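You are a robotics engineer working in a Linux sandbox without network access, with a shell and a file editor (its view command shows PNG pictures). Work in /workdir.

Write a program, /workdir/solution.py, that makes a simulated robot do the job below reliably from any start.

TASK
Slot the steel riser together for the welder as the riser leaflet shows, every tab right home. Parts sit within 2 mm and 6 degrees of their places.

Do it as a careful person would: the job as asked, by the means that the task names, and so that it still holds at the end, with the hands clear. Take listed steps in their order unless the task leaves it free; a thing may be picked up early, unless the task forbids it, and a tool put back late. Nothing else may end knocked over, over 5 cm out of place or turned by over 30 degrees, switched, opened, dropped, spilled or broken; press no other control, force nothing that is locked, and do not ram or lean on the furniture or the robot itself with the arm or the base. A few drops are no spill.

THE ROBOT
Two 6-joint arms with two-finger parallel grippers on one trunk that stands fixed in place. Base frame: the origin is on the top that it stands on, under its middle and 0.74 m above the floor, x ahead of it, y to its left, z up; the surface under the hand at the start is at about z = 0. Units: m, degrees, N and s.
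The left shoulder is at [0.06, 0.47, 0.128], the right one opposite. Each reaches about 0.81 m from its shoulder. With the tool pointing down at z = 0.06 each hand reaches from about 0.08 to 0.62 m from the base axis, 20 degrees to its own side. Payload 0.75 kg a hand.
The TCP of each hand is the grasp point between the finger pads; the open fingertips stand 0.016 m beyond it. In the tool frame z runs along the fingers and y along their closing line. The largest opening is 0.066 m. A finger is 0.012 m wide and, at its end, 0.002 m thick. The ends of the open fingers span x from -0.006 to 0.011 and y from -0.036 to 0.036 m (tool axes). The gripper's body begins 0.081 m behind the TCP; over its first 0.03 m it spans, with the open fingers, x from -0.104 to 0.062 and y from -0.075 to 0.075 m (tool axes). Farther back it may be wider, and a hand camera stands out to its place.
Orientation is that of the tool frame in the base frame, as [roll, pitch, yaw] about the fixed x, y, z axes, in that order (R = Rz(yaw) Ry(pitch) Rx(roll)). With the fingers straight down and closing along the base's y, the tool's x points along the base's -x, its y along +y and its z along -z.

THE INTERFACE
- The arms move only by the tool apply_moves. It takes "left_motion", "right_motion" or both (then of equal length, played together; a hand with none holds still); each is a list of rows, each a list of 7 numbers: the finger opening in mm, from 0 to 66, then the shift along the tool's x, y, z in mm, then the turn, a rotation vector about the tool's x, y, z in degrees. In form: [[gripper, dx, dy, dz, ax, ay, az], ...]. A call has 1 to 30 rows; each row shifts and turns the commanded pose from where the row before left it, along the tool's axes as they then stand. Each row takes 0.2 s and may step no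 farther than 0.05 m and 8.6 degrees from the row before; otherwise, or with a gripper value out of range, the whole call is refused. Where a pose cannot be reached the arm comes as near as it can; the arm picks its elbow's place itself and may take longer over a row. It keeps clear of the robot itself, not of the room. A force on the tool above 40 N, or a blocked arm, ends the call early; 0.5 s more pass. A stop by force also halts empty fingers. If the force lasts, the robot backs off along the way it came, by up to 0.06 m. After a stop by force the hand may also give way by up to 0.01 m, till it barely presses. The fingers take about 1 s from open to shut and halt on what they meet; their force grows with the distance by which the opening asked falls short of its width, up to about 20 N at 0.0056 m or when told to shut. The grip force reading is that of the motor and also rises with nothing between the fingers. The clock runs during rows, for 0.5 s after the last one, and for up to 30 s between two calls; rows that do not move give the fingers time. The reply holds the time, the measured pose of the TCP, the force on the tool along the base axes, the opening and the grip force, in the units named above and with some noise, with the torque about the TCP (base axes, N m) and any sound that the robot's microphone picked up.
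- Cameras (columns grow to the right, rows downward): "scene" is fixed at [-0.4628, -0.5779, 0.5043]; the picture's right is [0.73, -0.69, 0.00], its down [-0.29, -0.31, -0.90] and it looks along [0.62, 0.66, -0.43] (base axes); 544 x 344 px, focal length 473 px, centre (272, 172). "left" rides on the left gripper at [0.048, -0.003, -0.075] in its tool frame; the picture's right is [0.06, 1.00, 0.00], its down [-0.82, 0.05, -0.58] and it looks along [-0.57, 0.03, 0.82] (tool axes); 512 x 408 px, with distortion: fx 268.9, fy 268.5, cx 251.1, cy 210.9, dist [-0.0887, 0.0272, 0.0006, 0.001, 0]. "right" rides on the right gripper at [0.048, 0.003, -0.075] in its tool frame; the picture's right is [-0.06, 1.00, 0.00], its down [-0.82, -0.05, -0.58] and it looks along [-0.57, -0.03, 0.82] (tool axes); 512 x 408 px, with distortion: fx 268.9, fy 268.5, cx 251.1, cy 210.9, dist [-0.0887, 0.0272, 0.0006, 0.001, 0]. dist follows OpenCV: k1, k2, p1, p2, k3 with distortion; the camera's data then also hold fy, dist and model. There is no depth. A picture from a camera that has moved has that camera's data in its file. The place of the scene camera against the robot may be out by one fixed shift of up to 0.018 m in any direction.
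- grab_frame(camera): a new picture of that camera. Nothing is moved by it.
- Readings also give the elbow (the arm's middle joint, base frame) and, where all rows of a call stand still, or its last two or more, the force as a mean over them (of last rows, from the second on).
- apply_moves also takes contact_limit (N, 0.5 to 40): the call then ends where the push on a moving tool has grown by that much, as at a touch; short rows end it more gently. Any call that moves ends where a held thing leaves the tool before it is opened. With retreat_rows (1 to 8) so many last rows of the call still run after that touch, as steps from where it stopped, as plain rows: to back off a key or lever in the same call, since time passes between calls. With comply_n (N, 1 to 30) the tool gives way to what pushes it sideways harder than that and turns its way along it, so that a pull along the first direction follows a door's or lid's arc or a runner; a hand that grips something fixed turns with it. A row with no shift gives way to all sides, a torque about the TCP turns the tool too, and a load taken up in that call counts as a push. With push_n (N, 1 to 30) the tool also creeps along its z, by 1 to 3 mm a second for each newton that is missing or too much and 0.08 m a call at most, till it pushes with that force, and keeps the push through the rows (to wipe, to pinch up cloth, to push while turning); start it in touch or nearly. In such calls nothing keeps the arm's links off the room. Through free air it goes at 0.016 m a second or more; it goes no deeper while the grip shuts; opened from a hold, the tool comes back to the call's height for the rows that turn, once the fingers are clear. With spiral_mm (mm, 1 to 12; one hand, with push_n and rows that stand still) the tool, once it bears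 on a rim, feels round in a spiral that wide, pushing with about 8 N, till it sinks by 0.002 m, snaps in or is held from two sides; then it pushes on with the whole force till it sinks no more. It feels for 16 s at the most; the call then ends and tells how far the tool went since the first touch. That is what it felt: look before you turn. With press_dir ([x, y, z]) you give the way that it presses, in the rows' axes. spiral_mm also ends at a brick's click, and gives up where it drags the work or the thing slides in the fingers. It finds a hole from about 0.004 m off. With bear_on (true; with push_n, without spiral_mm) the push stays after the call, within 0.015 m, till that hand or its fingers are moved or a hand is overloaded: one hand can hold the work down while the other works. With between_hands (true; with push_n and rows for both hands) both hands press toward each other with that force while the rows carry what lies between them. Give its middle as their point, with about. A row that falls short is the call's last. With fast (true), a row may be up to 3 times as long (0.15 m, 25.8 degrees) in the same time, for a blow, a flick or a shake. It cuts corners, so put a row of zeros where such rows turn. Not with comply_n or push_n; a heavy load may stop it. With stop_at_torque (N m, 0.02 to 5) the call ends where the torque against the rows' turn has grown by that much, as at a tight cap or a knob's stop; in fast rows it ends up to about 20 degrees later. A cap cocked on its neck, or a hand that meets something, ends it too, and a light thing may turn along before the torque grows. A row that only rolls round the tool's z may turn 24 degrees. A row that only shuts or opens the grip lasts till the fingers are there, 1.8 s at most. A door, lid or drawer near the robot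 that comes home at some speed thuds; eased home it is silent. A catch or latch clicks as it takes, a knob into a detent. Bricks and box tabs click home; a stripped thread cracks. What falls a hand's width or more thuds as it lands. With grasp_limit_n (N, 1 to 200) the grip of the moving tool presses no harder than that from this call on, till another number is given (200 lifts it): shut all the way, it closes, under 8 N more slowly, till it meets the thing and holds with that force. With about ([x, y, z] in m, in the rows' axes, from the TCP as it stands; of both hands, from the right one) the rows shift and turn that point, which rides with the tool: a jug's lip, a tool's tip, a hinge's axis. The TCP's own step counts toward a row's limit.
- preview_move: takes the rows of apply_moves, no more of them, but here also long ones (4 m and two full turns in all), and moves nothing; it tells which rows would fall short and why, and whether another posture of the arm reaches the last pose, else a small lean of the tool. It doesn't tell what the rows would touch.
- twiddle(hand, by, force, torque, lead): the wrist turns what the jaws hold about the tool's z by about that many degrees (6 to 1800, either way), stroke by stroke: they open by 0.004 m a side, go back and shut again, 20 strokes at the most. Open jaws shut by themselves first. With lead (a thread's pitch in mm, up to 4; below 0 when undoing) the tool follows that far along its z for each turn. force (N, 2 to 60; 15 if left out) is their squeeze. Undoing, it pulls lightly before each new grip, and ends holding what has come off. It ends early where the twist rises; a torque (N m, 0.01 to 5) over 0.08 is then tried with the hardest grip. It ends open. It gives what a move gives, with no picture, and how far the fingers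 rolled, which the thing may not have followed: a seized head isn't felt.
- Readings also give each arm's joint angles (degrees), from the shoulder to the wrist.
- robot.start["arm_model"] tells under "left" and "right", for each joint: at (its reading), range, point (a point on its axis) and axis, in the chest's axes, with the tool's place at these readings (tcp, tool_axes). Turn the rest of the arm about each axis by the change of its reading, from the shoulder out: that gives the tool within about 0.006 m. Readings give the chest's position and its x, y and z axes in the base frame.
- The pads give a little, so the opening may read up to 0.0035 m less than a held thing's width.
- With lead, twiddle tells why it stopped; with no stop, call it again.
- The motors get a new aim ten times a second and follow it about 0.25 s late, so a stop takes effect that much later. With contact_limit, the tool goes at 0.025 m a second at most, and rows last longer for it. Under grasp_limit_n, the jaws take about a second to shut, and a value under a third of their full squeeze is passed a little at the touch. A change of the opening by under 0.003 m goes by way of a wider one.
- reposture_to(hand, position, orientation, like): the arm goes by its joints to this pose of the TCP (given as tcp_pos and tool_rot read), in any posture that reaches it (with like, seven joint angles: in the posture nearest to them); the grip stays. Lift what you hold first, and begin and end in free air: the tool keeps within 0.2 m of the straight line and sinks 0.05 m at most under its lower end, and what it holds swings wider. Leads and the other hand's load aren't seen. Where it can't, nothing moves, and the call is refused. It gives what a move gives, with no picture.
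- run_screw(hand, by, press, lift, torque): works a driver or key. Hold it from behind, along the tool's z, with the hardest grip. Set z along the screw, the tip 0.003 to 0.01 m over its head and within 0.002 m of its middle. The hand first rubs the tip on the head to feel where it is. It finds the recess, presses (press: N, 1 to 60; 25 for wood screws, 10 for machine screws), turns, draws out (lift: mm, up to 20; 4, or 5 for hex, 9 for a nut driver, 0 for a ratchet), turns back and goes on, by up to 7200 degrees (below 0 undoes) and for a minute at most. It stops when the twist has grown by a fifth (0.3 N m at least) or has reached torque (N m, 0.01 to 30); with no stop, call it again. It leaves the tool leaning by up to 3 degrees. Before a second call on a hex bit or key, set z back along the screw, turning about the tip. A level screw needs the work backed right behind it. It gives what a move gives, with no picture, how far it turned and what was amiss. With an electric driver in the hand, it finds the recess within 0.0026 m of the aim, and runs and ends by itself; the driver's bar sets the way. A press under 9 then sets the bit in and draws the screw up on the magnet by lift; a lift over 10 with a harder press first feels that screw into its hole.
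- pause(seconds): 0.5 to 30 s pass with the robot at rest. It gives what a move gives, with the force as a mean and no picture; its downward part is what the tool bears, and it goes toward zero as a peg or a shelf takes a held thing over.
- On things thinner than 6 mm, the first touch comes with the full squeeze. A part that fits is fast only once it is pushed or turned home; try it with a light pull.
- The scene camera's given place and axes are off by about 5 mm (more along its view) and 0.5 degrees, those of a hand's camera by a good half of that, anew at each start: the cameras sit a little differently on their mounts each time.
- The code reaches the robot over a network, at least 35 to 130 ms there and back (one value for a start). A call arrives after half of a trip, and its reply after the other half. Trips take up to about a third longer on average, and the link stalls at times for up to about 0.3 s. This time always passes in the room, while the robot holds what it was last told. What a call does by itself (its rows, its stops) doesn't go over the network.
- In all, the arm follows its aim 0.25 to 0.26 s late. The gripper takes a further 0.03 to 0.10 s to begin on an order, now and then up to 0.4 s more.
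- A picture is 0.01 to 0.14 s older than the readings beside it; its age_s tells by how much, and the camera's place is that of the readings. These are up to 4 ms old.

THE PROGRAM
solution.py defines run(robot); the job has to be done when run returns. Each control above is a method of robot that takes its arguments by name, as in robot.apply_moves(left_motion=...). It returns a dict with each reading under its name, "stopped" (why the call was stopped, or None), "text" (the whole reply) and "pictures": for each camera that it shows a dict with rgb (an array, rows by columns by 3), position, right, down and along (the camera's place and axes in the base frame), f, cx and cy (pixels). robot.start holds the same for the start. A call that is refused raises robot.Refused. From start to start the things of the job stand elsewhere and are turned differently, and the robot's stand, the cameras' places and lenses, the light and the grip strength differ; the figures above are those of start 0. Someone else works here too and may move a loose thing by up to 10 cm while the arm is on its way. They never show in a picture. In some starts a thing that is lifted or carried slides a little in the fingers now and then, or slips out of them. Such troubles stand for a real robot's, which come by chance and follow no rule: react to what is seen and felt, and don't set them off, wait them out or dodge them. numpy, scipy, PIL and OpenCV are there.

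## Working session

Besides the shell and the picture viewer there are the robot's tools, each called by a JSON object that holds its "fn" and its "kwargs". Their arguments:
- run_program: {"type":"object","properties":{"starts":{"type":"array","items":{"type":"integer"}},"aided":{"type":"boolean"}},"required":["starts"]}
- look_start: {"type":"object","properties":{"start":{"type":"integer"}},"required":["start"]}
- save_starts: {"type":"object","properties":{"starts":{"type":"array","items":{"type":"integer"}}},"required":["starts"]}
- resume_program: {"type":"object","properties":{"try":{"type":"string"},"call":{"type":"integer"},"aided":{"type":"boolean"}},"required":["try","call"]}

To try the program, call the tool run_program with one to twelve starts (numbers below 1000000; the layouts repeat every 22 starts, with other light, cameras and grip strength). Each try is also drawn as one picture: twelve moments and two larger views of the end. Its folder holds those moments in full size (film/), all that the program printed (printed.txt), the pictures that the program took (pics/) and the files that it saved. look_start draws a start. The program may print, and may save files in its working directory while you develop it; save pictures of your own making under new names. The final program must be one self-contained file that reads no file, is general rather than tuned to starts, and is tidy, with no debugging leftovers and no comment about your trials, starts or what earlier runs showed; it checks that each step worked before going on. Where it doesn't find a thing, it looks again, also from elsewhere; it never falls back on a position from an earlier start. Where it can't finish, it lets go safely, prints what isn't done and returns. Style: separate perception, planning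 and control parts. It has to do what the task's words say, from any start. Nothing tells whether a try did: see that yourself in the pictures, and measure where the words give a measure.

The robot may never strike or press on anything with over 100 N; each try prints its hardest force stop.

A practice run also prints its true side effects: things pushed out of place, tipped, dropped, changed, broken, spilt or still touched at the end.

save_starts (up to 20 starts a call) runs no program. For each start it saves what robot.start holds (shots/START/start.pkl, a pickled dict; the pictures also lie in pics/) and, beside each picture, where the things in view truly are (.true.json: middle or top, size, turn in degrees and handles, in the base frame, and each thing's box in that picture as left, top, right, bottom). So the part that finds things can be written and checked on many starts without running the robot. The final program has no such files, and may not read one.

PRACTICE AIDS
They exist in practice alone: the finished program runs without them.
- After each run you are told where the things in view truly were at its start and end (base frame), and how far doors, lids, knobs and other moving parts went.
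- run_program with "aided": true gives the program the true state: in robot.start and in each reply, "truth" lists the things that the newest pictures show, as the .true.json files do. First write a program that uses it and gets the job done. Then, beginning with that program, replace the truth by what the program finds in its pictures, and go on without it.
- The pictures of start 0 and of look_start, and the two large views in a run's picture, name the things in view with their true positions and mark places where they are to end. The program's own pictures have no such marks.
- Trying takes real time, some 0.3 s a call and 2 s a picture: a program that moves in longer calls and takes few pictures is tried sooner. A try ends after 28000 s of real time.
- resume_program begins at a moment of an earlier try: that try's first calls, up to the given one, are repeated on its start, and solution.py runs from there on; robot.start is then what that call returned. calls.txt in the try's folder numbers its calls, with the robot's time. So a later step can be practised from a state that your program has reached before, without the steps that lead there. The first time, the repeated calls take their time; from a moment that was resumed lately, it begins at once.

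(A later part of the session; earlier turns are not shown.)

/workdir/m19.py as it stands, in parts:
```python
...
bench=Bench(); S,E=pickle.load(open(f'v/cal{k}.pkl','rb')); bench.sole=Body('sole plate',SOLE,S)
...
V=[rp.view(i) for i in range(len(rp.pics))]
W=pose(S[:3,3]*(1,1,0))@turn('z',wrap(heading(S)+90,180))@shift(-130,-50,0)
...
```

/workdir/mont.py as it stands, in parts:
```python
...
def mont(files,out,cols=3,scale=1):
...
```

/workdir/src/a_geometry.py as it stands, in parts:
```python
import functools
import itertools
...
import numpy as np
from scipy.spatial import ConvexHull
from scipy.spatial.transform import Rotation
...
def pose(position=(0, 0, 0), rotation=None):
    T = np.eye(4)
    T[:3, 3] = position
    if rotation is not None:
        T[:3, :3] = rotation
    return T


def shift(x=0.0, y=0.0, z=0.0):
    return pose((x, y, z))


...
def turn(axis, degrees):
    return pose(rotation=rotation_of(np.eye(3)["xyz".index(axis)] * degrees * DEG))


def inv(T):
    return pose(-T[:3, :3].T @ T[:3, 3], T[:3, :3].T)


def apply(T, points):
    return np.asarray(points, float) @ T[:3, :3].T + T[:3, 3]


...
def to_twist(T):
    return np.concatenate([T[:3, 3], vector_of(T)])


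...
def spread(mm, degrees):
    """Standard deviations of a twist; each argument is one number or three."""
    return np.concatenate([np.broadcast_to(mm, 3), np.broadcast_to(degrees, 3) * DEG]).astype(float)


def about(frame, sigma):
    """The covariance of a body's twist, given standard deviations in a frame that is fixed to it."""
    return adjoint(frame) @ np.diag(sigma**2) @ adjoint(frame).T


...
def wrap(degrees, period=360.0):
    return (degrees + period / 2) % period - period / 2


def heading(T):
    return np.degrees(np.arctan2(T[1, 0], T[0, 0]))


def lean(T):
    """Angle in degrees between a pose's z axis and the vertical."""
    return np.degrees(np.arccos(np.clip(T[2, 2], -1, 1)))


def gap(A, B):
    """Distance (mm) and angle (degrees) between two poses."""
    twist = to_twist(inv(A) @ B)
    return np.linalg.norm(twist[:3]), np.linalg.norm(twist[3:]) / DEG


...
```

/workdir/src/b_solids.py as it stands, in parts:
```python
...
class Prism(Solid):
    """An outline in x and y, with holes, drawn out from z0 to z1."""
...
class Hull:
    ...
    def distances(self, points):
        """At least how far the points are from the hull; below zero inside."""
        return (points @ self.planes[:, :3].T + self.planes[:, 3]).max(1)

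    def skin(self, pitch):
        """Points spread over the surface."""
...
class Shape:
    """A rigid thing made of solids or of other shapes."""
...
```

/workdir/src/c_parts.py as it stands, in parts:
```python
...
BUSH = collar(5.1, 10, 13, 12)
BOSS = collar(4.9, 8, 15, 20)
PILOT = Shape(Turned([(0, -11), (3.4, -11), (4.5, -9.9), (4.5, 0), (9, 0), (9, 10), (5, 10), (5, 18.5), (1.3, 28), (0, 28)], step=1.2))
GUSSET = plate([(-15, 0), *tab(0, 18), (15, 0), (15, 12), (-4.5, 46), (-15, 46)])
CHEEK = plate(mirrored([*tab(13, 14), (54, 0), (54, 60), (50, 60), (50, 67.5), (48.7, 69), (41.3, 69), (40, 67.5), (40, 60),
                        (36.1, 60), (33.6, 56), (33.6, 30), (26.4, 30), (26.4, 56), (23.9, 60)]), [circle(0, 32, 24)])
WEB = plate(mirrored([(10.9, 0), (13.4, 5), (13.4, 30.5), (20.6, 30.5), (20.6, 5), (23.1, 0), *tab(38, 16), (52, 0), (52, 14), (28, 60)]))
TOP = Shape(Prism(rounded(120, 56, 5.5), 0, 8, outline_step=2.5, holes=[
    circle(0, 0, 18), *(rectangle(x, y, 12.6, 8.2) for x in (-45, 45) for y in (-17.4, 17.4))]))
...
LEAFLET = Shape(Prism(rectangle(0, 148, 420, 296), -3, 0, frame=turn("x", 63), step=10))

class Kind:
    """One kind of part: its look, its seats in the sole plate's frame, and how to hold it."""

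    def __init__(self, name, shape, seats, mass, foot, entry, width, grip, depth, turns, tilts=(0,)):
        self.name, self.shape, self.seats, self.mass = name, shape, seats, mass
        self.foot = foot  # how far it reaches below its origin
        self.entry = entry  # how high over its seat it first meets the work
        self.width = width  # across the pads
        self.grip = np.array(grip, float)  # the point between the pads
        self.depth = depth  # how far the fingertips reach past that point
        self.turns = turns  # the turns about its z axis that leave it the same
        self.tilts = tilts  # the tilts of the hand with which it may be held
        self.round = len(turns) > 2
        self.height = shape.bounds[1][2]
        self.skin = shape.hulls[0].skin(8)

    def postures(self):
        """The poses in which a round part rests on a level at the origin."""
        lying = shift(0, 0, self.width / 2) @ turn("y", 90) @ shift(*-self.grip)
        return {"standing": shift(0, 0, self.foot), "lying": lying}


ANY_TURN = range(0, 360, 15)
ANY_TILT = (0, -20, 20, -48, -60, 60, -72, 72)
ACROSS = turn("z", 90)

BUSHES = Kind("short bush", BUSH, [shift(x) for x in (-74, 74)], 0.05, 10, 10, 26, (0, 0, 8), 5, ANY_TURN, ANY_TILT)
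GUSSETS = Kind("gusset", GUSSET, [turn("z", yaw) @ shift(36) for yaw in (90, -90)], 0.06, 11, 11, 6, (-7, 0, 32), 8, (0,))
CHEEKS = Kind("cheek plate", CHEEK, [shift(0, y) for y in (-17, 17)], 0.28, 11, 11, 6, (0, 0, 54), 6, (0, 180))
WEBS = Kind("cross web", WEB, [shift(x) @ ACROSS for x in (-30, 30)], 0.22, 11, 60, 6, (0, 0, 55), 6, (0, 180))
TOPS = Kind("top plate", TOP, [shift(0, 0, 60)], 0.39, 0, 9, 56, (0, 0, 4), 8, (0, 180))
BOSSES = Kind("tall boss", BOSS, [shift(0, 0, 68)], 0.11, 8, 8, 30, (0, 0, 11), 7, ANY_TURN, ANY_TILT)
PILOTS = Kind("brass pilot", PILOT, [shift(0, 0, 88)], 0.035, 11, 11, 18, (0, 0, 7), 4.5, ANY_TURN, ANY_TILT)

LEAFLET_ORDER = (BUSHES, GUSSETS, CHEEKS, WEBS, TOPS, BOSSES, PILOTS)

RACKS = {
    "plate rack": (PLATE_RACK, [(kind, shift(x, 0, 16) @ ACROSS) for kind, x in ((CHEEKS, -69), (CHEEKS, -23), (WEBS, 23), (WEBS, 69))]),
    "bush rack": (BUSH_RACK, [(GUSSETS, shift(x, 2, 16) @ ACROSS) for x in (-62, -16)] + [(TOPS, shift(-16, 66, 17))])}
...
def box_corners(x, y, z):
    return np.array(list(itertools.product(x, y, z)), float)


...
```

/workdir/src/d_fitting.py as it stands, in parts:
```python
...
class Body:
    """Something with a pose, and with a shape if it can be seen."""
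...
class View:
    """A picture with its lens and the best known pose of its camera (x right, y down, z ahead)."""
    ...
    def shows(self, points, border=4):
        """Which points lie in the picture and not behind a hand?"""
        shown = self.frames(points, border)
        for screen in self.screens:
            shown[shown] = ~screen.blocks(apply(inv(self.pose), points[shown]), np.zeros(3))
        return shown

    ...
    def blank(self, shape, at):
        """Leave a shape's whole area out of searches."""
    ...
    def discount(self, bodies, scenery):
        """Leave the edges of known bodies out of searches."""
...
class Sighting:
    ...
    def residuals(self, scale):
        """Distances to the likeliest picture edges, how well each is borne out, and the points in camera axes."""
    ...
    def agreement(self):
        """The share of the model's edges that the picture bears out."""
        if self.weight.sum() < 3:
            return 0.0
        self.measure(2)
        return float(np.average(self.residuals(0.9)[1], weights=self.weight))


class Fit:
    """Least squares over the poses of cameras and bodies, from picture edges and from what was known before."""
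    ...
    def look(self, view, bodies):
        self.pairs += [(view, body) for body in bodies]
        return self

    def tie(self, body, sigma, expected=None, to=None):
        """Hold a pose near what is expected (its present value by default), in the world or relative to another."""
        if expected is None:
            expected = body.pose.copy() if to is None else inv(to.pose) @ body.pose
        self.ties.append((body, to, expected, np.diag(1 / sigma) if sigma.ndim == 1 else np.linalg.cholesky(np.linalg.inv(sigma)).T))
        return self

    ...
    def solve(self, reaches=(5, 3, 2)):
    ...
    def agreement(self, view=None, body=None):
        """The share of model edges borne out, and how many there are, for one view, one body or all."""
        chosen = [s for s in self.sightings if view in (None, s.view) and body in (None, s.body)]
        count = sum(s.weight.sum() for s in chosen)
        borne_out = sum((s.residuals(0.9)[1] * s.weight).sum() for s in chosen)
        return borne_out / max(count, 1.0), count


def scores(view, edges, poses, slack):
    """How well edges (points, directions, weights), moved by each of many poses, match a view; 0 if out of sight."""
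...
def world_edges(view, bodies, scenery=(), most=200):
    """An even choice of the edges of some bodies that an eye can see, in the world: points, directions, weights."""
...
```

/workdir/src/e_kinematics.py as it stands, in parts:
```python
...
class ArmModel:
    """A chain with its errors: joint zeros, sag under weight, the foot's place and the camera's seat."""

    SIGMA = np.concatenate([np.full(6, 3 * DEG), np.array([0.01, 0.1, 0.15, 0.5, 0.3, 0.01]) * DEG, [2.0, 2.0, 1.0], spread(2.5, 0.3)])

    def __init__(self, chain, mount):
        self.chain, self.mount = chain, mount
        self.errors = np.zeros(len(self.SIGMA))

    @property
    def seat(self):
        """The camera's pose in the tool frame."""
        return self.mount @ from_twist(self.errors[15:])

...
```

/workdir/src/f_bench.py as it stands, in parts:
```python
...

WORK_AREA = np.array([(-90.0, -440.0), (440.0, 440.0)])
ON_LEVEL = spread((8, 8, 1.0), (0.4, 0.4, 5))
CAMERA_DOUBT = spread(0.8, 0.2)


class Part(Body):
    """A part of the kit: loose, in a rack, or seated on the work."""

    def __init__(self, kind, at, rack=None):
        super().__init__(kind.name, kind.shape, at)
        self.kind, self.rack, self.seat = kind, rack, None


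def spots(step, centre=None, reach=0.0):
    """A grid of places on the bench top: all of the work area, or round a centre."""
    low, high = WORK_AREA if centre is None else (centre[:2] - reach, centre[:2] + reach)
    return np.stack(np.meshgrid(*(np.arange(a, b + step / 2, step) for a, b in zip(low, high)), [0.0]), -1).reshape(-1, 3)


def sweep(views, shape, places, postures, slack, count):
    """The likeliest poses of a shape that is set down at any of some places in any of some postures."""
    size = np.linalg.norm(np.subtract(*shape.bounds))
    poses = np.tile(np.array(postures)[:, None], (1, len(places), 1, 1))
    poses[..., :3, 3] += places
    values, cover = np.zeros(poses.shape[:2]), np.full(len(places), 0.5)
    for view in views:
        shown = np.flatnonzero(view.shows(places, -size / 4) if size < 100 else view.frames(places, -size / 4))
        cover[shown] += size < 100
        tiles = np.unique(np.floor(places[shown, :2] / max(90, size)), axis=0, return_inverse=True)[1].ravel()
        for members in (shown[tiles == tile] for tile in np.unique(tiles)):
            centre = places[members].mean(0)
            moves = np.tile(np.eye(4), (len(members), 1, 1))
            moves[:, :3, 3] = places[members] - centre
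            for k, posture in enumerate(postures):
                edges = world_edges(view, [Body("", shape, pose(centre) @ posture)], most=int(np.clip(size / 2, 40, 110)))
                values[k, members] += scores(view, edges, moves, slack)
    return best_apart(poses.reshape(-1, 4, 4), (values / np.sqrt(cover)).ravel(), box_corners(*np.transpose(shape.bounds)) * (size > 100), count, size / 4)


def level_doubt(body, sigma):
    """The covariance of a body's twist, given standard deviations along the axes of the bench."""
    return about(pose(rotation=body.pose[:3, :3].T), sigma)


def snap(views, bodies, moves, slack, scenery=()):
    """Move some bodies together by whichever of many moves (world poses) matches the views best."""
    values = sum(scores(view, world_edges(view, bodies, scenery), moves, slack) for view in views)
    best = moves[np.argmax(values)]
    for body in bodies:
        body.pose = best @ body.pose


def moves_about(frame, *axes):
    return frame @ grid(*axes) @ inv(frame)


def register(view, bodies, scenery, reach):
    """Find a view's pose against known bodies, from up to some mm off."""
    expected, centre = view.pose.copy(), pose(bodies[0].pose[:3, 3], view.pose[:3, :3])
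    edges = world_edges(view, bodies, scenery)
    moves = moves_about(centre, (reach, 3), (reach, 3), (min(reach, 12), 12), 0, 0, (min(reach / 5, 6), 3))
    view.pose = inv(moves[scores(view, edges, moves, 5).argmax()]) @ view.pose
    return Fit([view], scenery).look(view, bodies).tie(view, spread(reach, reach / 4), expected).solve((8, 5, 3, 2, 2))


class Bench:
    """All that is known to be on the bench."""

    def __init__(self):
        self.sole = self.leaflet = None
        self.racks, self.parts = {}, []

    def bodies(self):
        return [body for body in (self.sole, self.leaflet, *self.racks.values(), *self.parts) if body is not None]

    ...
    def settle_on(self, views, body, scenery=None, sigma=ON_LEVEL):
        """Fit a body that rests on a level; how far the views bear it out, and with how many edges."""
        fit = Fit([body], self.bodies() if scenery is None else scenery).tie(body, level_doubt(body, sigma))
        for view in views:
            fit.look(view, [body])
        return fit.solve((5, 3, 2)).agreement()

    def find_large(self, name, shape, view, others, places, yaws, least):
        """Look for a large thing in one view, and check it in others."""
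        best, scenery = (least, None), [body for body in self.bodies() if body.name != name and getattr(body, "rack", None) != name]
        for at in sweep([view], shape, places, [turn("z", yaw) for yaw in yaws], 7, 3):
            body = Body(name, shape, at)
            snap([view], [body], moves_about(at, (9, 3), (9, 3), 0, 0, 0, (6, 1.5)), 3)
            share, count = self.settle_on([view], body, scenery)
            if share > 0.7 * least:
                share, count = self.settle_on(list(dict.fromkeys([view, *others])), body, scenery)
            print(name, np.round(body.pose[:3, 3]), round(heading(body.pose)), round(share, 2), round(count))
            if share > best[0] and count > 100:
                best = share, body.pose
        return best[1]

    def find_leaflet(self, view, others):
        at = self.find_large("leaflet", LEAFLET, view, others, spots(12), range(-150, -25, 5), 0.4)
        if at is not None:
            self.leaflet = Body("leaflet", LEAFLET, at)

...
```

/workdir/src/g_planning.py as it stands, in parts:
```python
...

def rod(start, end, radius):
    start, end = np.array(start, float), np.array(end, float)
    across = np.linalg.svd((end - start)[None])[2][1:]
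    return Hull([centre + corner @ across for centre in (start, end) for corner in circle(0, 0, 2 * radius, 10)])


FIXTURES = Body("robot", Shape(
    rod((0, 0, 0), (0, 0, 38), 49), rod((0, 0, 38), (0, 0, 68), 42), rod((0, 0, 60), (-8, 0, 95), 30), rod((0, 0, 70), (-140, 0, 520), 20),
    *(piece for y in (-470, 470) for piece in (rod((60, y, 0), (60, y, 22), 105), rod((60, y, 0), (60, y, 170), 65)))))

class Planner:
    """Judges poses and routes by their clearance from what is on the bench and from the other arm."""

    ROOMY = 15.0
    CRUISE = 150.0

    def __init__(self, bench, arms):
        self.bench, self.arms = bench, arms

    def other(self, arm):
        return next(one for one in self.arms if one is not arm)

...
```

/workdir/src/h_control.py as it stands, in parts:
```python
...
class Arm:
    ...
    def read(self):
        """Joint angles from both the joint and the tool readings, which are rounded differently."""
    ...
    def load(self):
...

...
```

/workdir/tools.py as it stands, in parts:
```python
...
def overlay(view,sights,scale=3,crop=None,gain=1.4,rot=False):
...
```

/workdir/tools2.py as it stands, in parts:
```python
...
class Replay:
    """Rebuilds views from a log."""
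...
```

View /workdir/v/a.png

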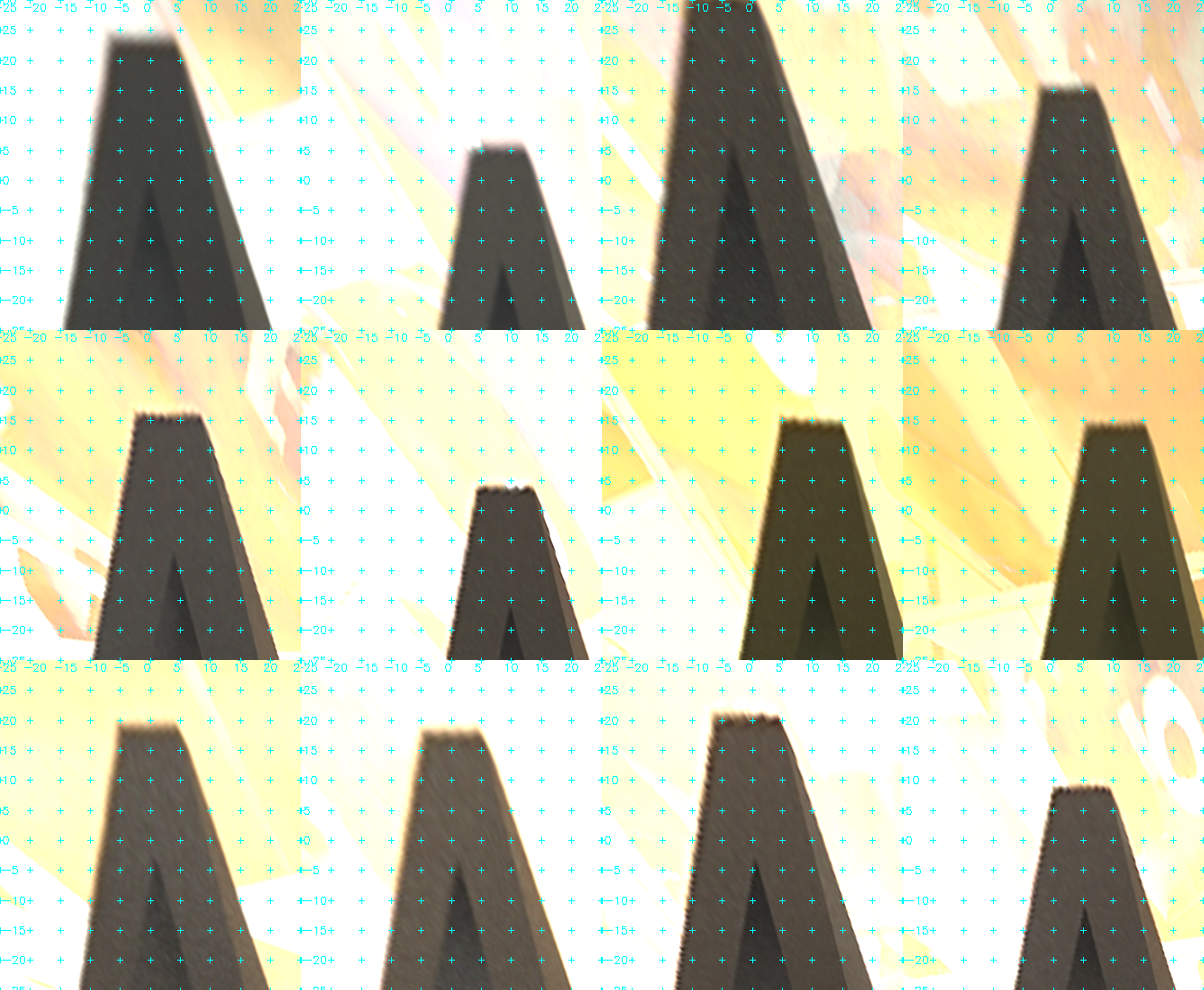

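```bash
cd /workdir && cat > m22.py <<'E'
from tools2 import *
def ends(o,w=66):
    return Shape(*(Prism(o,y,y+2,frame=turn('x',90),step=1.2) for y in (w/2,-w/2-2)))
O=[(-3,16),(8,16),(20.5,-25),(-10,-25)]
D=[];ims=[];RES=[]
for k in (1,3,4,5,7,9,11,13,15,17,18,20):
    rp=Replay(f'runs/012_start{k}'); S,E=pickle.load(open(f'v/cal{k}.pkl','rb'))
    s=f'{k}'
    for a,e,idx in zip(rp.link.arms,E,(range(0,5),range(8,13))):
        pic=dict(rp.pics[idx[0]]['pic']); pic['rgb']=np.max([rp.pics[i]['pic']['rgb'] for i in idx],0)
        v=View(pic); v.pose=a.model.mount.copy(); b=Body('f',ends(O))
        edges=world_edges(v,[b]); moves=moves_about(pose((0,0,5),v.pose[:3,:3]),(9,1),(9,1),(12,1.5),0,0,0)
        v.pose=inv(moves[scores(v,edges,moves,2).argmax()])@v.pose
        f=Fit([v]).look(v,[b]).tie(v,spread(5,0.3),a.model.mount).solve((3,2,2))
        t=to_twist(inv(a.model.mount)@v.pose); a.model.errors=e
        tip=apply(v.pose@inv(a.model.seat),(2,0,10))-(2,0,10); D.append(np.r_[t[:3],e[15:18],tip])
        s+=f"  {a.side[0]} {f.agreement()[0]:.2f} tips {t[:3].round(1)} cal {e[15:18].round(1)} at tip {tip.round(1)}"
        if k in(1,4): ims.append(overlay(v,f.sightings,3,(130,60,380,190)))
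        sg=f.sightings[0]; r,sup,_=sg.residuals(0.9); RES.append((sg.points,r,sup,sg.normal))
    print(s)
D=np.array(D); print(D.mean(0),D.std(0))
mont(ims,'v/a.png',2,0.8)
E
python3 m22.py
```

```text
1  l 0.57 tips [ 2.8 -0.   2.7] cal [2.6 0.  0.1] at tip [-1.1  0.2  2.4]  r 0.58 tips [ 1.7  1.6 -6. ] cal [ 2.   0.3 -7.3] at tip [-1.1 -0.3  0.7]
3  l 0.59 tips [-2.7  1.9  4.1] cal [-3.6  2.1  2.2] at tip [-0.8 -0.   1.7]  r 0.59 tips [2.6 4.4 8.8] cal [3.8 6.2 6.1] at tip [-0.8 -0.4  3. ]
4  l 0.59 tips [ 1.9 -0.9  7.5] cal [ 2.2 -0.9  5.8] at tip [-0.9 -0.1  1.4]  r 0.58 tips [0.1 3.4 7. ] cal [0.4 5.1 3.8] at tip [-0.8 -0.1  3.5]
5  l 0.58 tips [-1.   0.6  7.5] cal [-1.3  0.3  5.6] at tip [-1.   0.2  1.5]  r 0.59 tips [ 2.5 -1.1  2.7] cal [ 3.4 -3.1  1.7] at tip [-1.3 -0.2  0.2]
7  l 0.62 tips [2.  1.5 2.6] cal [2.3 0.9 1. ] at tip [-1.  -0.   1.3]  r 0.60 tips [0.2 0.7 3.7] cal [0.5 0.8 1.2] at tip [-1.2  0.   2.3]
9  l 0.61 tips [-0.7  3.1 -3. ] cal [-0.7  3.1 -4.7] at tip [-0.8 -0.1  1.6]  r 0.57 tips [-0.8 -0.6  0.3] cal [-0.6 -0.6 -2.5] at tip [-1.  -0.1  2.6]
11  l 0.59 tips [ 0.   0.3 -2.8] cal [-0.5 -1.4 -4.3] at tip [-1.3  0.1  0.7]  r 0.59 tips [ 1.7 -1.   2. ] cal [ 2.3 -1.6  0.2] at tip [-0.9 -0.2  1.5]
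13  l 0.60 tips [1.6 1.6 1.3] cal [ 1.6  1.4 -0.7] at tip [-1.1  0.   1.6]  r 0.62 tips [-0.3  2.7  2.8] cal [0.2 2.6 0.6] at tip [-0.8 -0.   2. ]
15  l 0.58 tips [ 1.8 -0.2 -0.9] cal [ 1.7 -1.3 -2.7] at tip [-1.1  0.2  1.3]  r 0.60 tips [-1.   0.5  2. ] cal [-0.6 -0.4 -0.3] at tip [-1.3 -0.1  1.7]
17  l 0.59 tips [ 1.4 -1.2  6.8] cal [ 1.4 -1.1  4. ] at tip [-1.5  0.1  2.4]  r 0.58 tips [-2.1 -0.2  9.5] cal [-2.3  0.4  7.1] at tip [-1.  -0.2  2.2]
18  l 0.60 tips [-0.3 -0.6  6.1] cal [-0.5 -0.7  4.3] at tip [-1.2 -0.2  1.4]  r 0.59 tips [ 1.3 -0.5  8. ] cal [ 2.  -0.4  6. ] at tip [-1.3 -0.2  1.6]
20  l 0.59 tips [-1.7  1.3 11.5] cal [-2.2  2.5  9.5] at tip [-0.8 -0.2  2.1]  r 0.60 tips [ 0.9  1.4 -1.5] cal [ 1.4  1.1 -4.1] at tip [-1.2 -0.1  2.2]
[ 0.5   0.77  3.45  0.65  0.64  1.36 -1.05 -0.07  1.78] [1.55 1.51 4.32 1.86 2.11 4.18 0.2  0.15 0.71]
```

View /workdir/v/a.png

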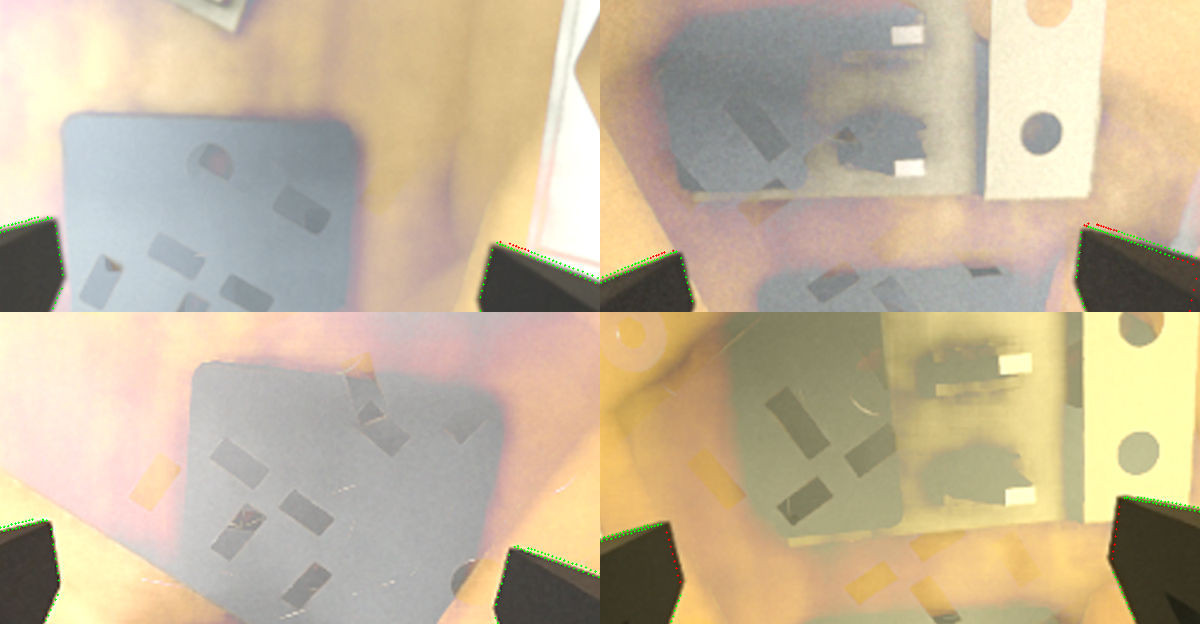

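```bash
cd /workdir && python3 - <<'E'
p='src/e_kinematics.py'; s=open(p).read()
s=s.replace("[2.0, 2.0, 1.0], spread(2.5, 0.3)])","[2.0, 2.0, 1.0], spread((2, 2, 4.5), 0.3)])")
open(p,'w').write(s)

p='src/c_parts.py'; s=open(p).read()
a=s.index('class Kind:'); b=s.index('LEAFLET_ORDER =')
s=s[:a]+'''class Kind:
    """One kind of part: its look, its seats in the sole plate's frame, and how to hold it."""

    def __init__(self, name, shape, seats, mass, entry, width, grip, depth, turns, rests_on=None, inward=0.0):
        self.name, self.shape, self.seats, self.mass = name, shape, seats, mass
        self.entry = entry  # how high over its seat it first meets the work
        self.width = width  # across the pads
        self.grip = np.array(grip, float)  # the point between the pads
        self.depth = depth  # how far the fingertips reach past that point
        self.turns = turns  # the turns about its z axis that leave it the same
        self.rests_on = rests_on  # the kind that locates it, if not the sole plate
        self.inward = inward  # how far toward the middle it keeps while it passes its neighbours
        self.round = len(turns) > 2
        self.foot, self.height = -shape.bounds[0][2], shape.bounds[1][2]
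        self.skin = shape.hulls[0].skin(8)

    def postures(self):
        """The poses in which a round part rests on a level at the origin."""
        lying = shift(0, 0, self.width / 2) @ turn("y", 90) @ shift(*-self.grip)
        return {"standing": [shift(0, 0, self.foot)], "lying": [turn("z", yaw) @ lying for yaw in range(0, 360, 20)]}


ANY_TURN = range(0, 360, 15)
ACROSS = turn("z", 90)

BUSHES = Kind("short bush", BUSH, [shift(x) for x in (-74, 74)], 0.05, 10, 26, (0, 0, 7), 5.5, ANY_TURN)
GUSSETS = Kind("gusset", GUSSET, [turn("z", yaw) @ shift(36) for yaw in (90, -90)], 0.06, 10.5, 6, (-6, 0, 30), 9, (0,))
CHEEKS = Kind("cheek plate", CHEEK, [shift(0, y) for y in (-17, 17)], 0.28, 10.5, 6, (0, 0, 54), 6, (0, 180), inward=4.0)
WEBS = Kind("cross web", WEB, [shift(x) @ ACROSS for x in (-30, 30)], 0.22, 60, 6, (0, 0, 54), 6, (0, 180))
TOPS = Kind("top plate", TOP, [shift(0, 0, 60)], 0.39, 9, 56, (0, 0, 4), 8, (0, 180), CHEEKS)
BOSSES = Kind("tall boss", BOSS, [shift(0, 0, 68)], 0.11, 8, 30, (0, 0, 11), 7, ANY_TURN, TOPS)
PILOTS = Kind("brass pilot", PILOT, [shift(0, 0, 88)], 0.035, 11, 18, (0, 0, 6), 4.5, ANY_TURN, BOSSES)

'''+s[b:]
open(p,'w').write(s)

p='src/f_bench.py'; s=open(p).read()
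a=s.index('WORK_AREA ='); b=s.index('def spots(')
s=s[:a]+'''WORK_AREA = np.array([(-90.0, -440.0), (440.0, 440.0)])
ON_LEVEL = spread((8, 8, 1.0), (0.4, 0.4, 5))
STANDING = spread((3, 3, 1.0), (1, 1, 10))
AT_REST = spread((0.5, 0.5, 0.25), (0.7, 0.5, 0.8))
SET_DOWN = spread(2.0, 3.0)
IN_FINGERS = spread((2, 0.3, 2), (0.6, 3, 0.6))
CAMERA_DOUBT = spread(1.5, 0.3)


class Part(Body):
    """A part of the kit: loose, in a rack, or on the work."""

    def __init__(self, kind, at, base=None):
        super().__init__(kind.name, kind.shape, at)
        self.kind = kind
        self.base = base  # the rack or sole plate that holds it
        self.seat = None  # the seat in which it was seen to be home


'''+s[b:]
s=s.replace("count, size / 4)","count, max(size / 4, 24))")
a=s.index('def register('); b=s.index('class Bench:')
s=s[:a]+'''def line_up(view, bodies, scenery, reach):
    """Shift a view by up to some mm so that it roughly matches known bodies."""
    centre = pose(bodies[0].pose[:3, 3], view.pose[:3, :3])
    step = np.clip(np.linalg.norm(centre[:3, 3] - view.eye) / 80, 1.5, 3)
    moves = moves_about(centre, (reach, step), (reach, step), (min(reach, 12), 3 * step), 0, 0, (min(reach / 5, 6), step))
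    view.pose = inv(moves[scores(view, world_edges(view, bodies, scenery), moves, 5).argmax()]) @ view.pose


def register(view, bodies, scenery, reach):
    """Find a view's pose against known bodies, from up to some mm off."""
    expected = view.pose.copy()
    line_up(view, bodies, scenery, reach)
    return Fit([view], scenery).look(view, bodies).tie(view, spread(reach, reach / 4), expected).solve((8, 5, 3, 2, 2))


'''+s[b:]
a=s.index('    def find_large(')
s=s[:a]+'''    def find_leaflet(self, views):
        for at in sweep(views, LEAFLET, spots(12), [turn("z", yaw) for yaw in range(-150, -25, 5)], 7, 2):
            leaflet = Body("leaflet", LEAFLET, at)
            snap(views, [leaflet], moves_about(at, (12, 3), (9, 3), 0, 0, 0, (6, 1.5)), 3, self.bodies())
            share, count = self.settle_on(views, leaflet)
            if share > 0.55 and count > 90:
                self.leaflet = leaflet
                return

    def find_rack(self, name, view, others):
        """Look for a full rack in one view, and check it in others."""
        shape, contents = RACKS[name]
        loaded, best = Shape(shape, *(Shape(kind.shape, frame=place) for kind, place in contents)), (0.57, None)
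        for at in sweep([view], loaded, spots(10), [turn("z", yaw) for yaw in range(0, 360, 8)], 7, 3):
            body = Body(name, loaded, at)
            snap([view], [body], moves_about(at, (9, 3), (9, 3), 0, 0, 0, (6, 1.5)), 3)
            if self.settle_on([view], body)[0] > 0.45:
                share, count = self.settle_on(others, body)
                if share > best[0] and count > 500:
                    best = share, body.pose
        if best[1] is not None:
            self.racks[name] = rack = Body(name, shape, best[1])
            self.parts += [Part(kind, rack.pose @ place, rack) for kind, place in contents]

    def levels(self, places):
        """The places, each raised to the top of the rack or plate under it."""
        places = places.copy()
        for body in [self.sole, *self.racks.values()]:
            for hull in body.shape.hulls:
                top = hull.corners[:, 2].max()
                local = apply(inv(body.pose), places)
                local[:, 2] = top - 1
                over = hull.distances(local) < 0
                places[over, 2] = np.maximum(places[over, 2], top + body.pose[2, 3])
        return places

    def guess(self, kind, postures, views, spot):
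        """The best fit of a round part near a spot, and how far the views bear it out."""
        views = [view for view in views if view.shows(spot[None], -10)[0]]
        at = sweep(views, kind.shape, self.levels(spots(3, spot, 15)), postures, 3, 1)[0]
        part = Part(kind, at)
        snap(views, [part], moves_about(pose(at[:3, 3]), (3, 1), (3, 1), 0, 0, 0, (10, 10) if len(postures) > 1 else 0), 2)
        share, count = self.settle_on(views, part, sigma=STANDING)
        return share * min(count / 80, 1), part

    def find_round_parts(self, views, wanted, places):
        """Look for some loose round parts, standing or lying, among the edges that nothing known explains."""
        for view in views:
            view.discount(self.bodies(), self.bodies())
            for body in (FIXTURES, self.leaflet or FIXTURES):
                view.blank(body.shape, body.pose)
        taken, sites = [part.pose[:3, 3] for part in self.parts], []
        for kind in dict.fromkeys(wanted):
            for at in sweep(views, kind.shape, self.levels(places), kind.postures()["standing"], 3, 7):
                if all(np.linalg.norm((at[:3, 3] - other)[:2]) > 18 for other in taken + sites):
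                    sites.append(at[:3, 3])
        guesses = [{kind: self.guess(kind, kind.postures()["standing"], views, site) for kind in ROUND_KINDS} for site in sites]
        for site, guess in zip(sites, guesses):
            if 0.3 < max(share for share, _ in guess.values()) < 0.62:
                for kind in ROUND_KINDS:
                    guess[kind] = max(guess[kind], self.guess(kind, kind.postures()["lying"], views, site), key=lambda pair: pair[0])
        table = np.array([[guess[kind][0] for kind in wanted] for guess in guesses]).reshape(len(sites), len(wanted))
        for row, column in zip(*linear_sum_assignment(np.maximum(table, 0.55), maximize=True)):
            share, part = guesses[row][wanted[column]]
            if share > max(0.55, max(other for other, _ in guesses[row].values()) - 0.08):
                if all(np.linalg.norm((part.pose - other.pose)[:2, 3]) > 18 for other in self.parts):
                    self.parts.append(part)

    def missing(self):
        """The kinds of the round parts that have not been found."""
        return [kind for kind in ROUND_KINDS for _ in kind.seats[sum(part.kind is kind for part in self.parts):]]

    def examine(self, views, base, loose=None, pads=None, reach=6):
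        """Refit a rack, the work or a lone part with all that it holds, and the views of it.

        A loose part may be farther from where it was thought to be. If pads is given (their frame, in the part's),
        that part is in the fingers of the hand that took the first view.
        """
        group = [base] + [part for part in self.parts if part.base is base and part is not loose]
        shown = group + [loose] * (loose is not None)
        fit = Fit([*views, *shown], [FIXTURES, *self.bodies()])
        fit.tie(base, level_doubt(base, STANDING if isinstance(base, Part) else spread((2, 2, 0.5), (0.15, 0.15, 1))))
        for part in group[1:]:
            fit.tie(part, AT_REST, to=base)
        in_hand = None if pads is None else inv(views[0].pose) @ loose.pose
        for view in views:
            fit.look(view, shown).tie(view, CAMERA_DOUBT)
            line_up(view, group, fit.scenery, reach)
        if pads is not None:
            loose.pose = views[0].pose @ in_hand
            snap(views, [loose], moves_about(loose.pose @ pads, (6, 1), 0, (9, 1), 0, (14, 2), 0), 2, fit.scenery, 0.002)
            fit.tie(loose, about(pads, IN_FINGERS), to=views[0])
        elif loose is not None:
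            fit.tie(loose, SET_DOWN, to=base)
        return fit.solve()

    def place_of(self, kind, seat):
        """Where a seat is, leaning toward the parts that locate it as they truly sit."""
        below = [part for part in self.parts if part.kind is kind.rests_on and part.seat is not None]
        if not below:
            return self.sole.pose @ seat
        poses = [inv(self.sole.pose) @ part.pose for part in below]
        x, y = np.mean([at[:2, 3] - part.seat[:2, 3] for at, part in zip(poses, below)], axis=0)
        yaw = 0 if kind.round else np.mean([wrap(heading(at) - heading(part.seat), 180) for at, part in zip(poses, below)])
        return self.sole.pose @ shift(0.75 * x, 0.75 * y) @ turn("z", 0.75 * yaw) @ seat

    def off_seat(self, part, seat):
        """How far a part is from a seat: sideways and upward (mm), and in angle (degrees)."""
        off = inv(self.sole.pose @ seat) @ part.pose
        angle = lean(off) if part.kind.round else min(gap(off, turn("z", yaw))[1] for yaw in part.kind.turns)
        return np.hypot(off[0, 3], off[1, 3]), off[2, 3], angle


'''
s=s.replace('''def snap(views, bodies, moves, slack, scenery=()):
    """Move some bodies together by whichever of many moves (world poses) matches the views best."""
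    values = sum(scores(view, world_edges(view, bodies, scenery), moves, slack) for view in views)
''','''def snap(views, bodies, moves, slack, scenery=(), reluctance=0.0):
    """Move some bodies together by whichever of many moves (world poses) matches the views best."""
    corners = apply(bodies[0].pose, box_corners(*np.transpose(bodies[0].shape.bounds)))
    travel = np.linalg.norm(corners @ moves[:, :3, :3].transpose(0, 2, 1) + moves[:, None, :3, 3] - corners, axis=2).mean(1)
    values = sum(scores(view, world_edges(view, bodies, scenery), moves, slack) for view in views) - reluctance * travel
''')
open(p,'w').write(s)

p='src/a_geometry.py'; s=open(p).read()
s=s.replace("from scipy.spatial import ConvexHull","from scipy.optimize import linear_sum_assignment\nfrom scipy.spatial import ConvexHull").replace("import functools","import copy\nimport functools")
open(p,'w').write(s)

g=open('src/g_planning.py').read()
a=g.index('def rod('); b=g.index('class Planner:')
fix=g[a:b]
p='src/c_parts.py'; s=open(p).read()
s=s.replace("LEAFLET_ORDER = (BUSHES, GUSSETS, CHEEKS, WEBS, TOPS, BOSSES, PILOTS)\n","LEAFLET_ORDER = (BUSHES, GUSSETS, CHEEKS, WEBS, TOPS, BOSSES, PILOTS)\nROUND_KINDS = [kind for kind in LEAFLET_ORDER if kind.round]\n")
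open(p,'w').write(s)
p='src/b_solids.py'; s=open(p).read()
s=s.rstrip('\n')+'\n\n\n'+fix[:fix.index('FIXTURES =')]
open(p,'w').write(s)
p='src/f_bench.py'; s=open(p).read()
s=s.replace("CAMERA_DOUBT = spread(1.5, 0.3)\n\n\n","CAMERA_DOUBT = spread(1.5, 0.3)\n\n"+fix[fix.index('FIXTURES ='):])
open(p,'w').write(s)
open('src/g_planning.py','w').write(g[:a]+g[b:])
E
cat > m20.py <<'E'
from m19 import *
racks,leaf=pickle.load(open(f'v/racks{k}.pkl','rb'))
for n,T in racks.items():
    bench.racks[n]=Body(n,RACKS[n][0],T); bench.parts+=[Part(kd,T@p,bench.racks[n]) for kd,p in RACKS[n][1]]
TR=[(t['name'],W@pose(np.array(t['centre'])*(1000,1000,0))@turn('z',t['yaw']),t) for t in rp.start['truth']+[t for l in rp.pics for t in (l['truth'] or [])]]+TR
sv=[V[i] for i in (0,5,6,7,8,13,14,15,16)]
if __name__=='__main__':
    t=time.time()
    bench.find_leaflet(sv); n=len(bench.parts)
    bench.find_round_parts(sv,bench.missing(),spots(3))
    s=''
    for p in bench.parts[n:]:
        c=apply(p.pose,(0,0,p.kind.grip[2])); x=min(TR,key=lambda x:np.linalg.norm(x[1][:2,3]-c[:2])); d=np.linalg.norm(x[1][:2,3]-c[:2])
        s+=f" | {p.name[-5:]} = {x[0][-5:]} {d:.0f} lean {lean(p.pose):.0f}"
    print(k,round(time.time()-t),s,[q.name for q in bench.missing()])
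    pickle.dump(dict(leaflet=bench.leaflet.pose,parts=[(p.name,p.pose) for p in bench.parts[n:]]),open(f'v/round{k}.pkl','wb'))
E
(for k in 1 3 4 5 7 9; do python3 m20.py $k; done > v/r1.txt 2>&1 &  for k in 11 13 15 17 18 20; do python3 m20.py $k; done > v/r2.txt 2>&1; wait); cat v/r1.txt v/r2.txt
```

```text
1 23  |  boss =  boss 1 lean 0 | pilot = pilot 1 lean 1 |  bush =  bush 2 lean 1 |  bush =  bush 1 lean 0 []
3 22  |  bush =  bush 1 lean 0 |  bush =  bush 1 lean 0 |  boss =  boss 1 lean 1 | pilot = pilot 1 lean 1 []
4 23  |  bush =  bush 1 lean 0 |  bush =  bush 0 lean 0 |  boss =  boss 1 lean 1 | pilot = pilot 1 lean 0 []
5 33  |  bush =  bush 0 lean 0 |  bush =  bush 1 lean 1 |  boss =  boss 1 lean 0 | pilot = pilot 0 lean 0 []
7 24  |  boss =  bush 1 lean 1 |  bush =  bush 1 lean 0 | pilot = pilot 1 lean 1 ['short bush']
9 24  |  bush =  bush 0 lean 0 |  bush =  bush 0 lean 0 | pilot = pilot 1 lean 0 |  boss =  boss 0 lean 0 []
11 23  |  bush =  bush 0 lean 0 |  bush =  bush 0 lean 0 |  boss =  boss 5 lean 90 | pilot = pilot 1 lean 0 []
13 24  |  bush =  bush 1 lean 1 |  bush =  bush 1 lean 1 | pilot = pilot 0 lean 0 |  boss =  boss 1 lean 0 []
15 30  |  bush =  bush 0 lean 0 |  bush =  bush 1 lean 1 |  boss =  boss 1 lean 0 | pilot = pilot 0 lean 0 []
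17 25  |  bush =  bush 1 lean 1 |  bush =  bush 0 lean 1 |  boss =  boss 1 lean 0 | pilot = pilot 0 lean 0 []
18 20  |  bush =  bush 1 lean 0 | pilot = pilot 0 lean 0 |  boss =  boss 0 lean 0 ['short bush']
20 25  |  bush =  bush 1 lean 1 |  bush =  bush 1 lean 1 |  boss =  boss 0 lean 0 | pilot = pilot 2 lean 91 []
```

```bash
cd /workdir && sed 's/        table = np.array(\[\[guess/        [print(s.round(),[(k.name[-5:],round(g[k][0],2),round(lean(g[k][1].pose)),g[k][1].pose[:3,3].round().tolist()) for k in g]) for s,g in zip(sites,guesses)]\n&/' src/f_bench.py > /tmp/fb.py && cp src/f_bench.py /tmp/fb0.py && cp /tmp/fb.py src/f_bench.py && (python3 m20.py 7 > v/r1.txt & python3 m20.py 18 > v/r2.txt; wait); cp /tmp/fb0.py src/f_bench.py; cat v/r1.txt v/r2.txt | sed 's/np.float64//g'
```

```text
[ -15. -170.   10.] [(' bush', (0.74), 1, [-16.0, -169.0, 11.0]), (' boss', (0.69), 1, [-15.0, -169.0, 3.0]), ('pilot', (0.54), 1, [-13.0, -170.0, 8.0])]
[ -12. -299.   10.] [(' bush', (0.77), 0, [-13.0, -298.0, 11.0]), (' boss', (0.66), 0, [-12.0, -300.0, 7.0]), ('pilot', (0.58), 0, [-12.0, -300.0, 9.0])]
[ 171. -302.   10.] [(' bush', (0.49), 90, [176.0, -295.0, 13.0]), (' boss', (0.68), 90, [172.0, -289.0, 15.0]), ('pilot', (0.44), 90, [170.0, -307.0, 10.0])]
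[  81. -341.   10.] [(' bush', (0.52), 0, [81.0, -343.0, 10.0]), (' boss', (0.41), 0, [77.0, -341.0, 9.0]), ('pilot', (0.68), 1, [77.0, -340.0, 12.0])]
[  -3. -275.   10.] [(' bush', (0.77), 0, [-13.0, -298.0, 11.0]), (' boss', (0.43), 0, [-9.0, -290.0, 7.0]), ('pilot', (0.5), 0, [-12.0, -292.0, 12.0])]
[ 174. -278.   10.] [(' bush', (0.53), 91, [177.0, -295.0, 13.0]), (' boss', (0.45), 91, [178.0, -295.0, 15.0]), ('pilot', (0.47), 0, [173.0, -289.0, 10.0])]
[-72. 370.  10.] [(' bush', (0.38), 0, [-73.0, 367.0, 11.0]), (' boss', (0.39), 0, [-76.0, 355.0, 9.0]), ('pilot', (0.38), 90, [-82.0, 367.0, 10.0])]
[ 171. -257.   13.] [(' bush', (0.36), 0, [169.0, -260.0, 17.0]), (' boss', (0.38), 1, [171.0, -276.0, 5.0]), ('pilot', (0.41), 1, [169.0, -271.0, 11.0])]
[ -69. -194.   11.] [(' bush', (0.3), 0, [-74.0, -196.0, 9.0]), (' boss', (0.29), 1, [-78.0, -198.0, 5.0]), ('pilot', (0.34), 1, [-69.0, -193.0, 12.0])]
7 25  |  boss =  bush 1 lean 1 |  bush =  bush 1 lean 0 | pilot = pilot 1 lean 1 ['short bush']
[249.  67.  10.] [(' bush', (0.71), 0, [249.0, 68.0, 10.0]), (' boss', (0.54), 1, [247.0, 64.0, 6.0]), ('pilot', (0.46), 0, [244.0, 69.0, 10.0])]
[  60. -341.   10.] [(' bush', (0.8), 0, [61.0, -341.0, 11.0]), (' boss', (0.53), 0, [62.0, -343.0, 7.0]), ('pilot', (0.44), 1, [58.0, -344.0, 11.0])]
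[ 258. -143.   10.] [(' bush', (0.41), 0, [260.0, -143.0, 8.0]), (' boss', (0.28), 1, [257.0, -141.0, 9.0]), ('pilot', (0.63), 0, [256.0, -140.0, 11.0])]
[ 180. -353.   10.] [(' bush', (0.32), 1, [181.0, -353.0, 12.0]), (' boss', (0.62), 0, [178.0, -351.0, 9.0]), ('pilot', (0.32), 0, [177.0, -351.0, 10.0])]
[-78. 367.  10.] [(' bush', (0.32), 90, [-77.0, 358.0, 12.0]), (' boss', (0.32), 0, [-78.0, 352.0, 9.0]), ('pilot', (0.29), 0, [-70.0, 358.0, 11.0])]
[-54. 403.  10.] [(' bush', (0.44), 90, [-72.0, 376.0, 13.0]), (' boss', (0.33), 90, [-32.0, 419.0, 15.0]), ('pilot', (0.36), 90, [-52.0, 421.0, 10.0])]
[-69. 424.  10.] [(' bush', (0.35), 0, [-54.0, 421.0, 10.0]), (' boss', (0.27), 0, [-57.0, 415.0, 9.0]), ('pilot', (0.36), 90, [-52.0, 421.0, 10.0])]
[ -72. -284.   11.] [(' bush', (0.15), 0, [-76.0, -281.0, 10.0]), (' boss', (0.14), 0, [-79.0, -277.0, 7.0]), ('pilot', (0.21), 0, [-72.0, -285.0, 11.0])]
[  72. -320.   11.] [(' bush', (0.8), 0, [61.0, -341.0, 11.0]), (' boss', (0.55), 1, [62.0, -342.0, 7.0]), ('pilot', (0.49), 0, [63.0, -336.0, 12.0])]
[ -69. -194.   11.] [(' bush', (0.25), 0, [-75.0, -195.0, 10.0]), (' boss', (0.18), 0, [-78.0, -209.0, 7.0]), ('pilot', (0.25), 1, [-69.0, -193.0, 12.0])]
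18 20  |  bush =  bush 1 lean 0 | pilot = pilot 0 lean 0 |  boss =  boss 0 lean 0 ['short bush']
```

```bash
cd /workdir && python3 - <<'E'
p='src/f_bench.py'; s=open(p).read()
a=s.index('    def guess('); b=s.index('    def missing(')
s=s[:a]+'''    def guess(self, kind, postures, views, spot):
        """The best fit of a round part near a spot, and how far the views bear it out."""
        views = [view for view in views if view.shows(spot[None], -10)[0]]
        at = sweep(views, kind.shape, self.levels(spots(3, spot, 15)), postures, 3, 1)[0]
        part = Part(kind, at)
        snap(views, [part], moves_about(pose(at[:3, 3]), (3, 1), (3, 1), 0, 0, 0, (10, 10) if len(postures) > 1 else 0), 2)
        share, count = self.settle_on(views, part, sigma=STANDING)
        return share * min(count / 80, 1) - 0.01 * abs(part.pose[2, 3] - at[2, 3]), part

    def find_round_parts(self, views, wanted, places):
        """Look for some loose round parts, standing or lying, among the edges that nothing known explains."""
        for view in views:
            view.discount(self.bodies(), self.bodies())
            for body in filter(None, (FIXTURES, self.leaflet)):
                view.blank(body.shape, body.pose)
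        known, sites, guesses, things = [part.middle for part in self.parts], [], [], []
        for kind in dict.fromkeys(wanted):
            for at in sweep(views, kind.shape, self.levels(places), kind.postures()["standing"], 3, 7):
                if nearest(at[:3, 3], known + sites) is None:
                    sites.append(at[:3, 3])
        for site in sites:
            here = [self.guess(kind, kind.postures()["standing"], views, site) for kind in ROUND_KINDS]
            if 0.3 < max(share for share, _ in here) < 0.6:
                here += [self.guess(kind, kind.postures()["lying"], views, site) for kind in ROUND_KINDS]
            guesses += [(share, part) for share, part in here if share > 0.53 and nearest(part.middle, known) is None]
        for share, part in sorted(guesses, key=lambda guess: -guess[0]):
            k = nearest(part.middle, [middle for middle, _, _ in things])
            if k is None:
                things.append((part.middle, share, {part.kind: (share, part)}))
            elif share > things[k][1] - 0.06:
                things[k][2].setdefault(part.kind, (share, part))
        table = np.array([[fits.get(kind, (0,))[0] for kind in wanted] for _, _, fits in things]).reshape(len(things), len(wanted))
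        self.parts += [things[i][2][wanted[j]][1] for i, j in zip(*linear_sum_assignment(table, maximize=True)) if table[i, j]]

'''+s[b:]
s=s.replace('''        self.seat = None  # the seat in which it was seen to be home

''','''        self.seat = None  # the seat in which it was seen to be home

    @property
    def middle(self):
        return apply(self.pose, self.kind.grip)


def nearest(point, others):
    """Which of some points, seen from above, is so close to this one that both must be the same thing?"""
    distances = [np.linalg.norm((point - other)[:2]) for other in others]
    return int(np.argmin(distances)) if min(distances, default=np.inf) < 18 else None

''')
open(p,'w').write(s)
E
(for k in 1 3 4 5 7 9; do python3 m20.py $k; done > v/r1.txt 2>&1 &  for k in 11 13 15 17 18 20; do python3 m20.py $k; done > v/r2.txt 2>&1; wait); cat v/r1.txt v/r2.txt
```

```text
1 20  |  bush =  bush 1 lean 0 |  boss =  boss 1 lean 0 |  bush =  bush 2 lean 1 | pilot = pilot 1 lean 1 []
3 20  |  bush =  bush 1 lean 0 |  boss =  boss 1 lean 1 |  bush =  bush 1 lean 0 | pilot = pilot 1 lean 1 []
4 19  |  bush =  bush 1 lean 0 |  bush =  bush 0 lean 0 |  boss =  boss 1 lean 1 | pilot = pilot 1 lean 0 []
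5 23  |  bush =  bush 0 lean 0 |  bush =  bush 1 lean 1 |  boss =  boss 1 lean 0 | pilot = pilot 0 lean 0 []
7 23  |  bush =  bush 1 lean 0 |  bush =  bush 1 lean 1 |  boss =  boss 6 lean 90 | pilot = pilot 1 lean 1 []
9 23  | pilot = pilot 1 lean 0 |  bush =  bush 0 lean 0 |  boss =  boss 0 lean 0 |  bush =  bush 0 lean 0 []
11 24  |  bush =  bush 0 lean 0 |  bush =  bush 0 lean 0 | pilot = pilot 1 lean 0 |  boss =  boss 5 lean 90 []
13 24  |  bush =  bush 1 lean 1 |  boss =  boss 1 lean 0 |  bush =  bush 1 lean 1 | pilot = pilot 0 lean 0 []
15 23  | pilot = pilot 0 lean 0 |  boss =  boss 1 lean 0 |  bush =  bush 0 lean 0 |  bush =  bush 1 lean 1 []
17 17  |  boss =  boss 1 lean 0 |  bush =  bush 1 lean 1 |  bush =  bush 0 lean 1 | pilot = pilot 0 lean 0 []
18 18  |  bush =  bush 1 lean 0 |  bush =  bush 1 lean 0 | pilot = pilot 0 lean 0 |  boss =  boss 0 lean 0 []
20 24  |  bush =  bush 1 lean 1 |  bush =  bush 1 lean 1 |  boss =  boss 0 lean 0 | pilot = pilot 2 lean 91 []
```

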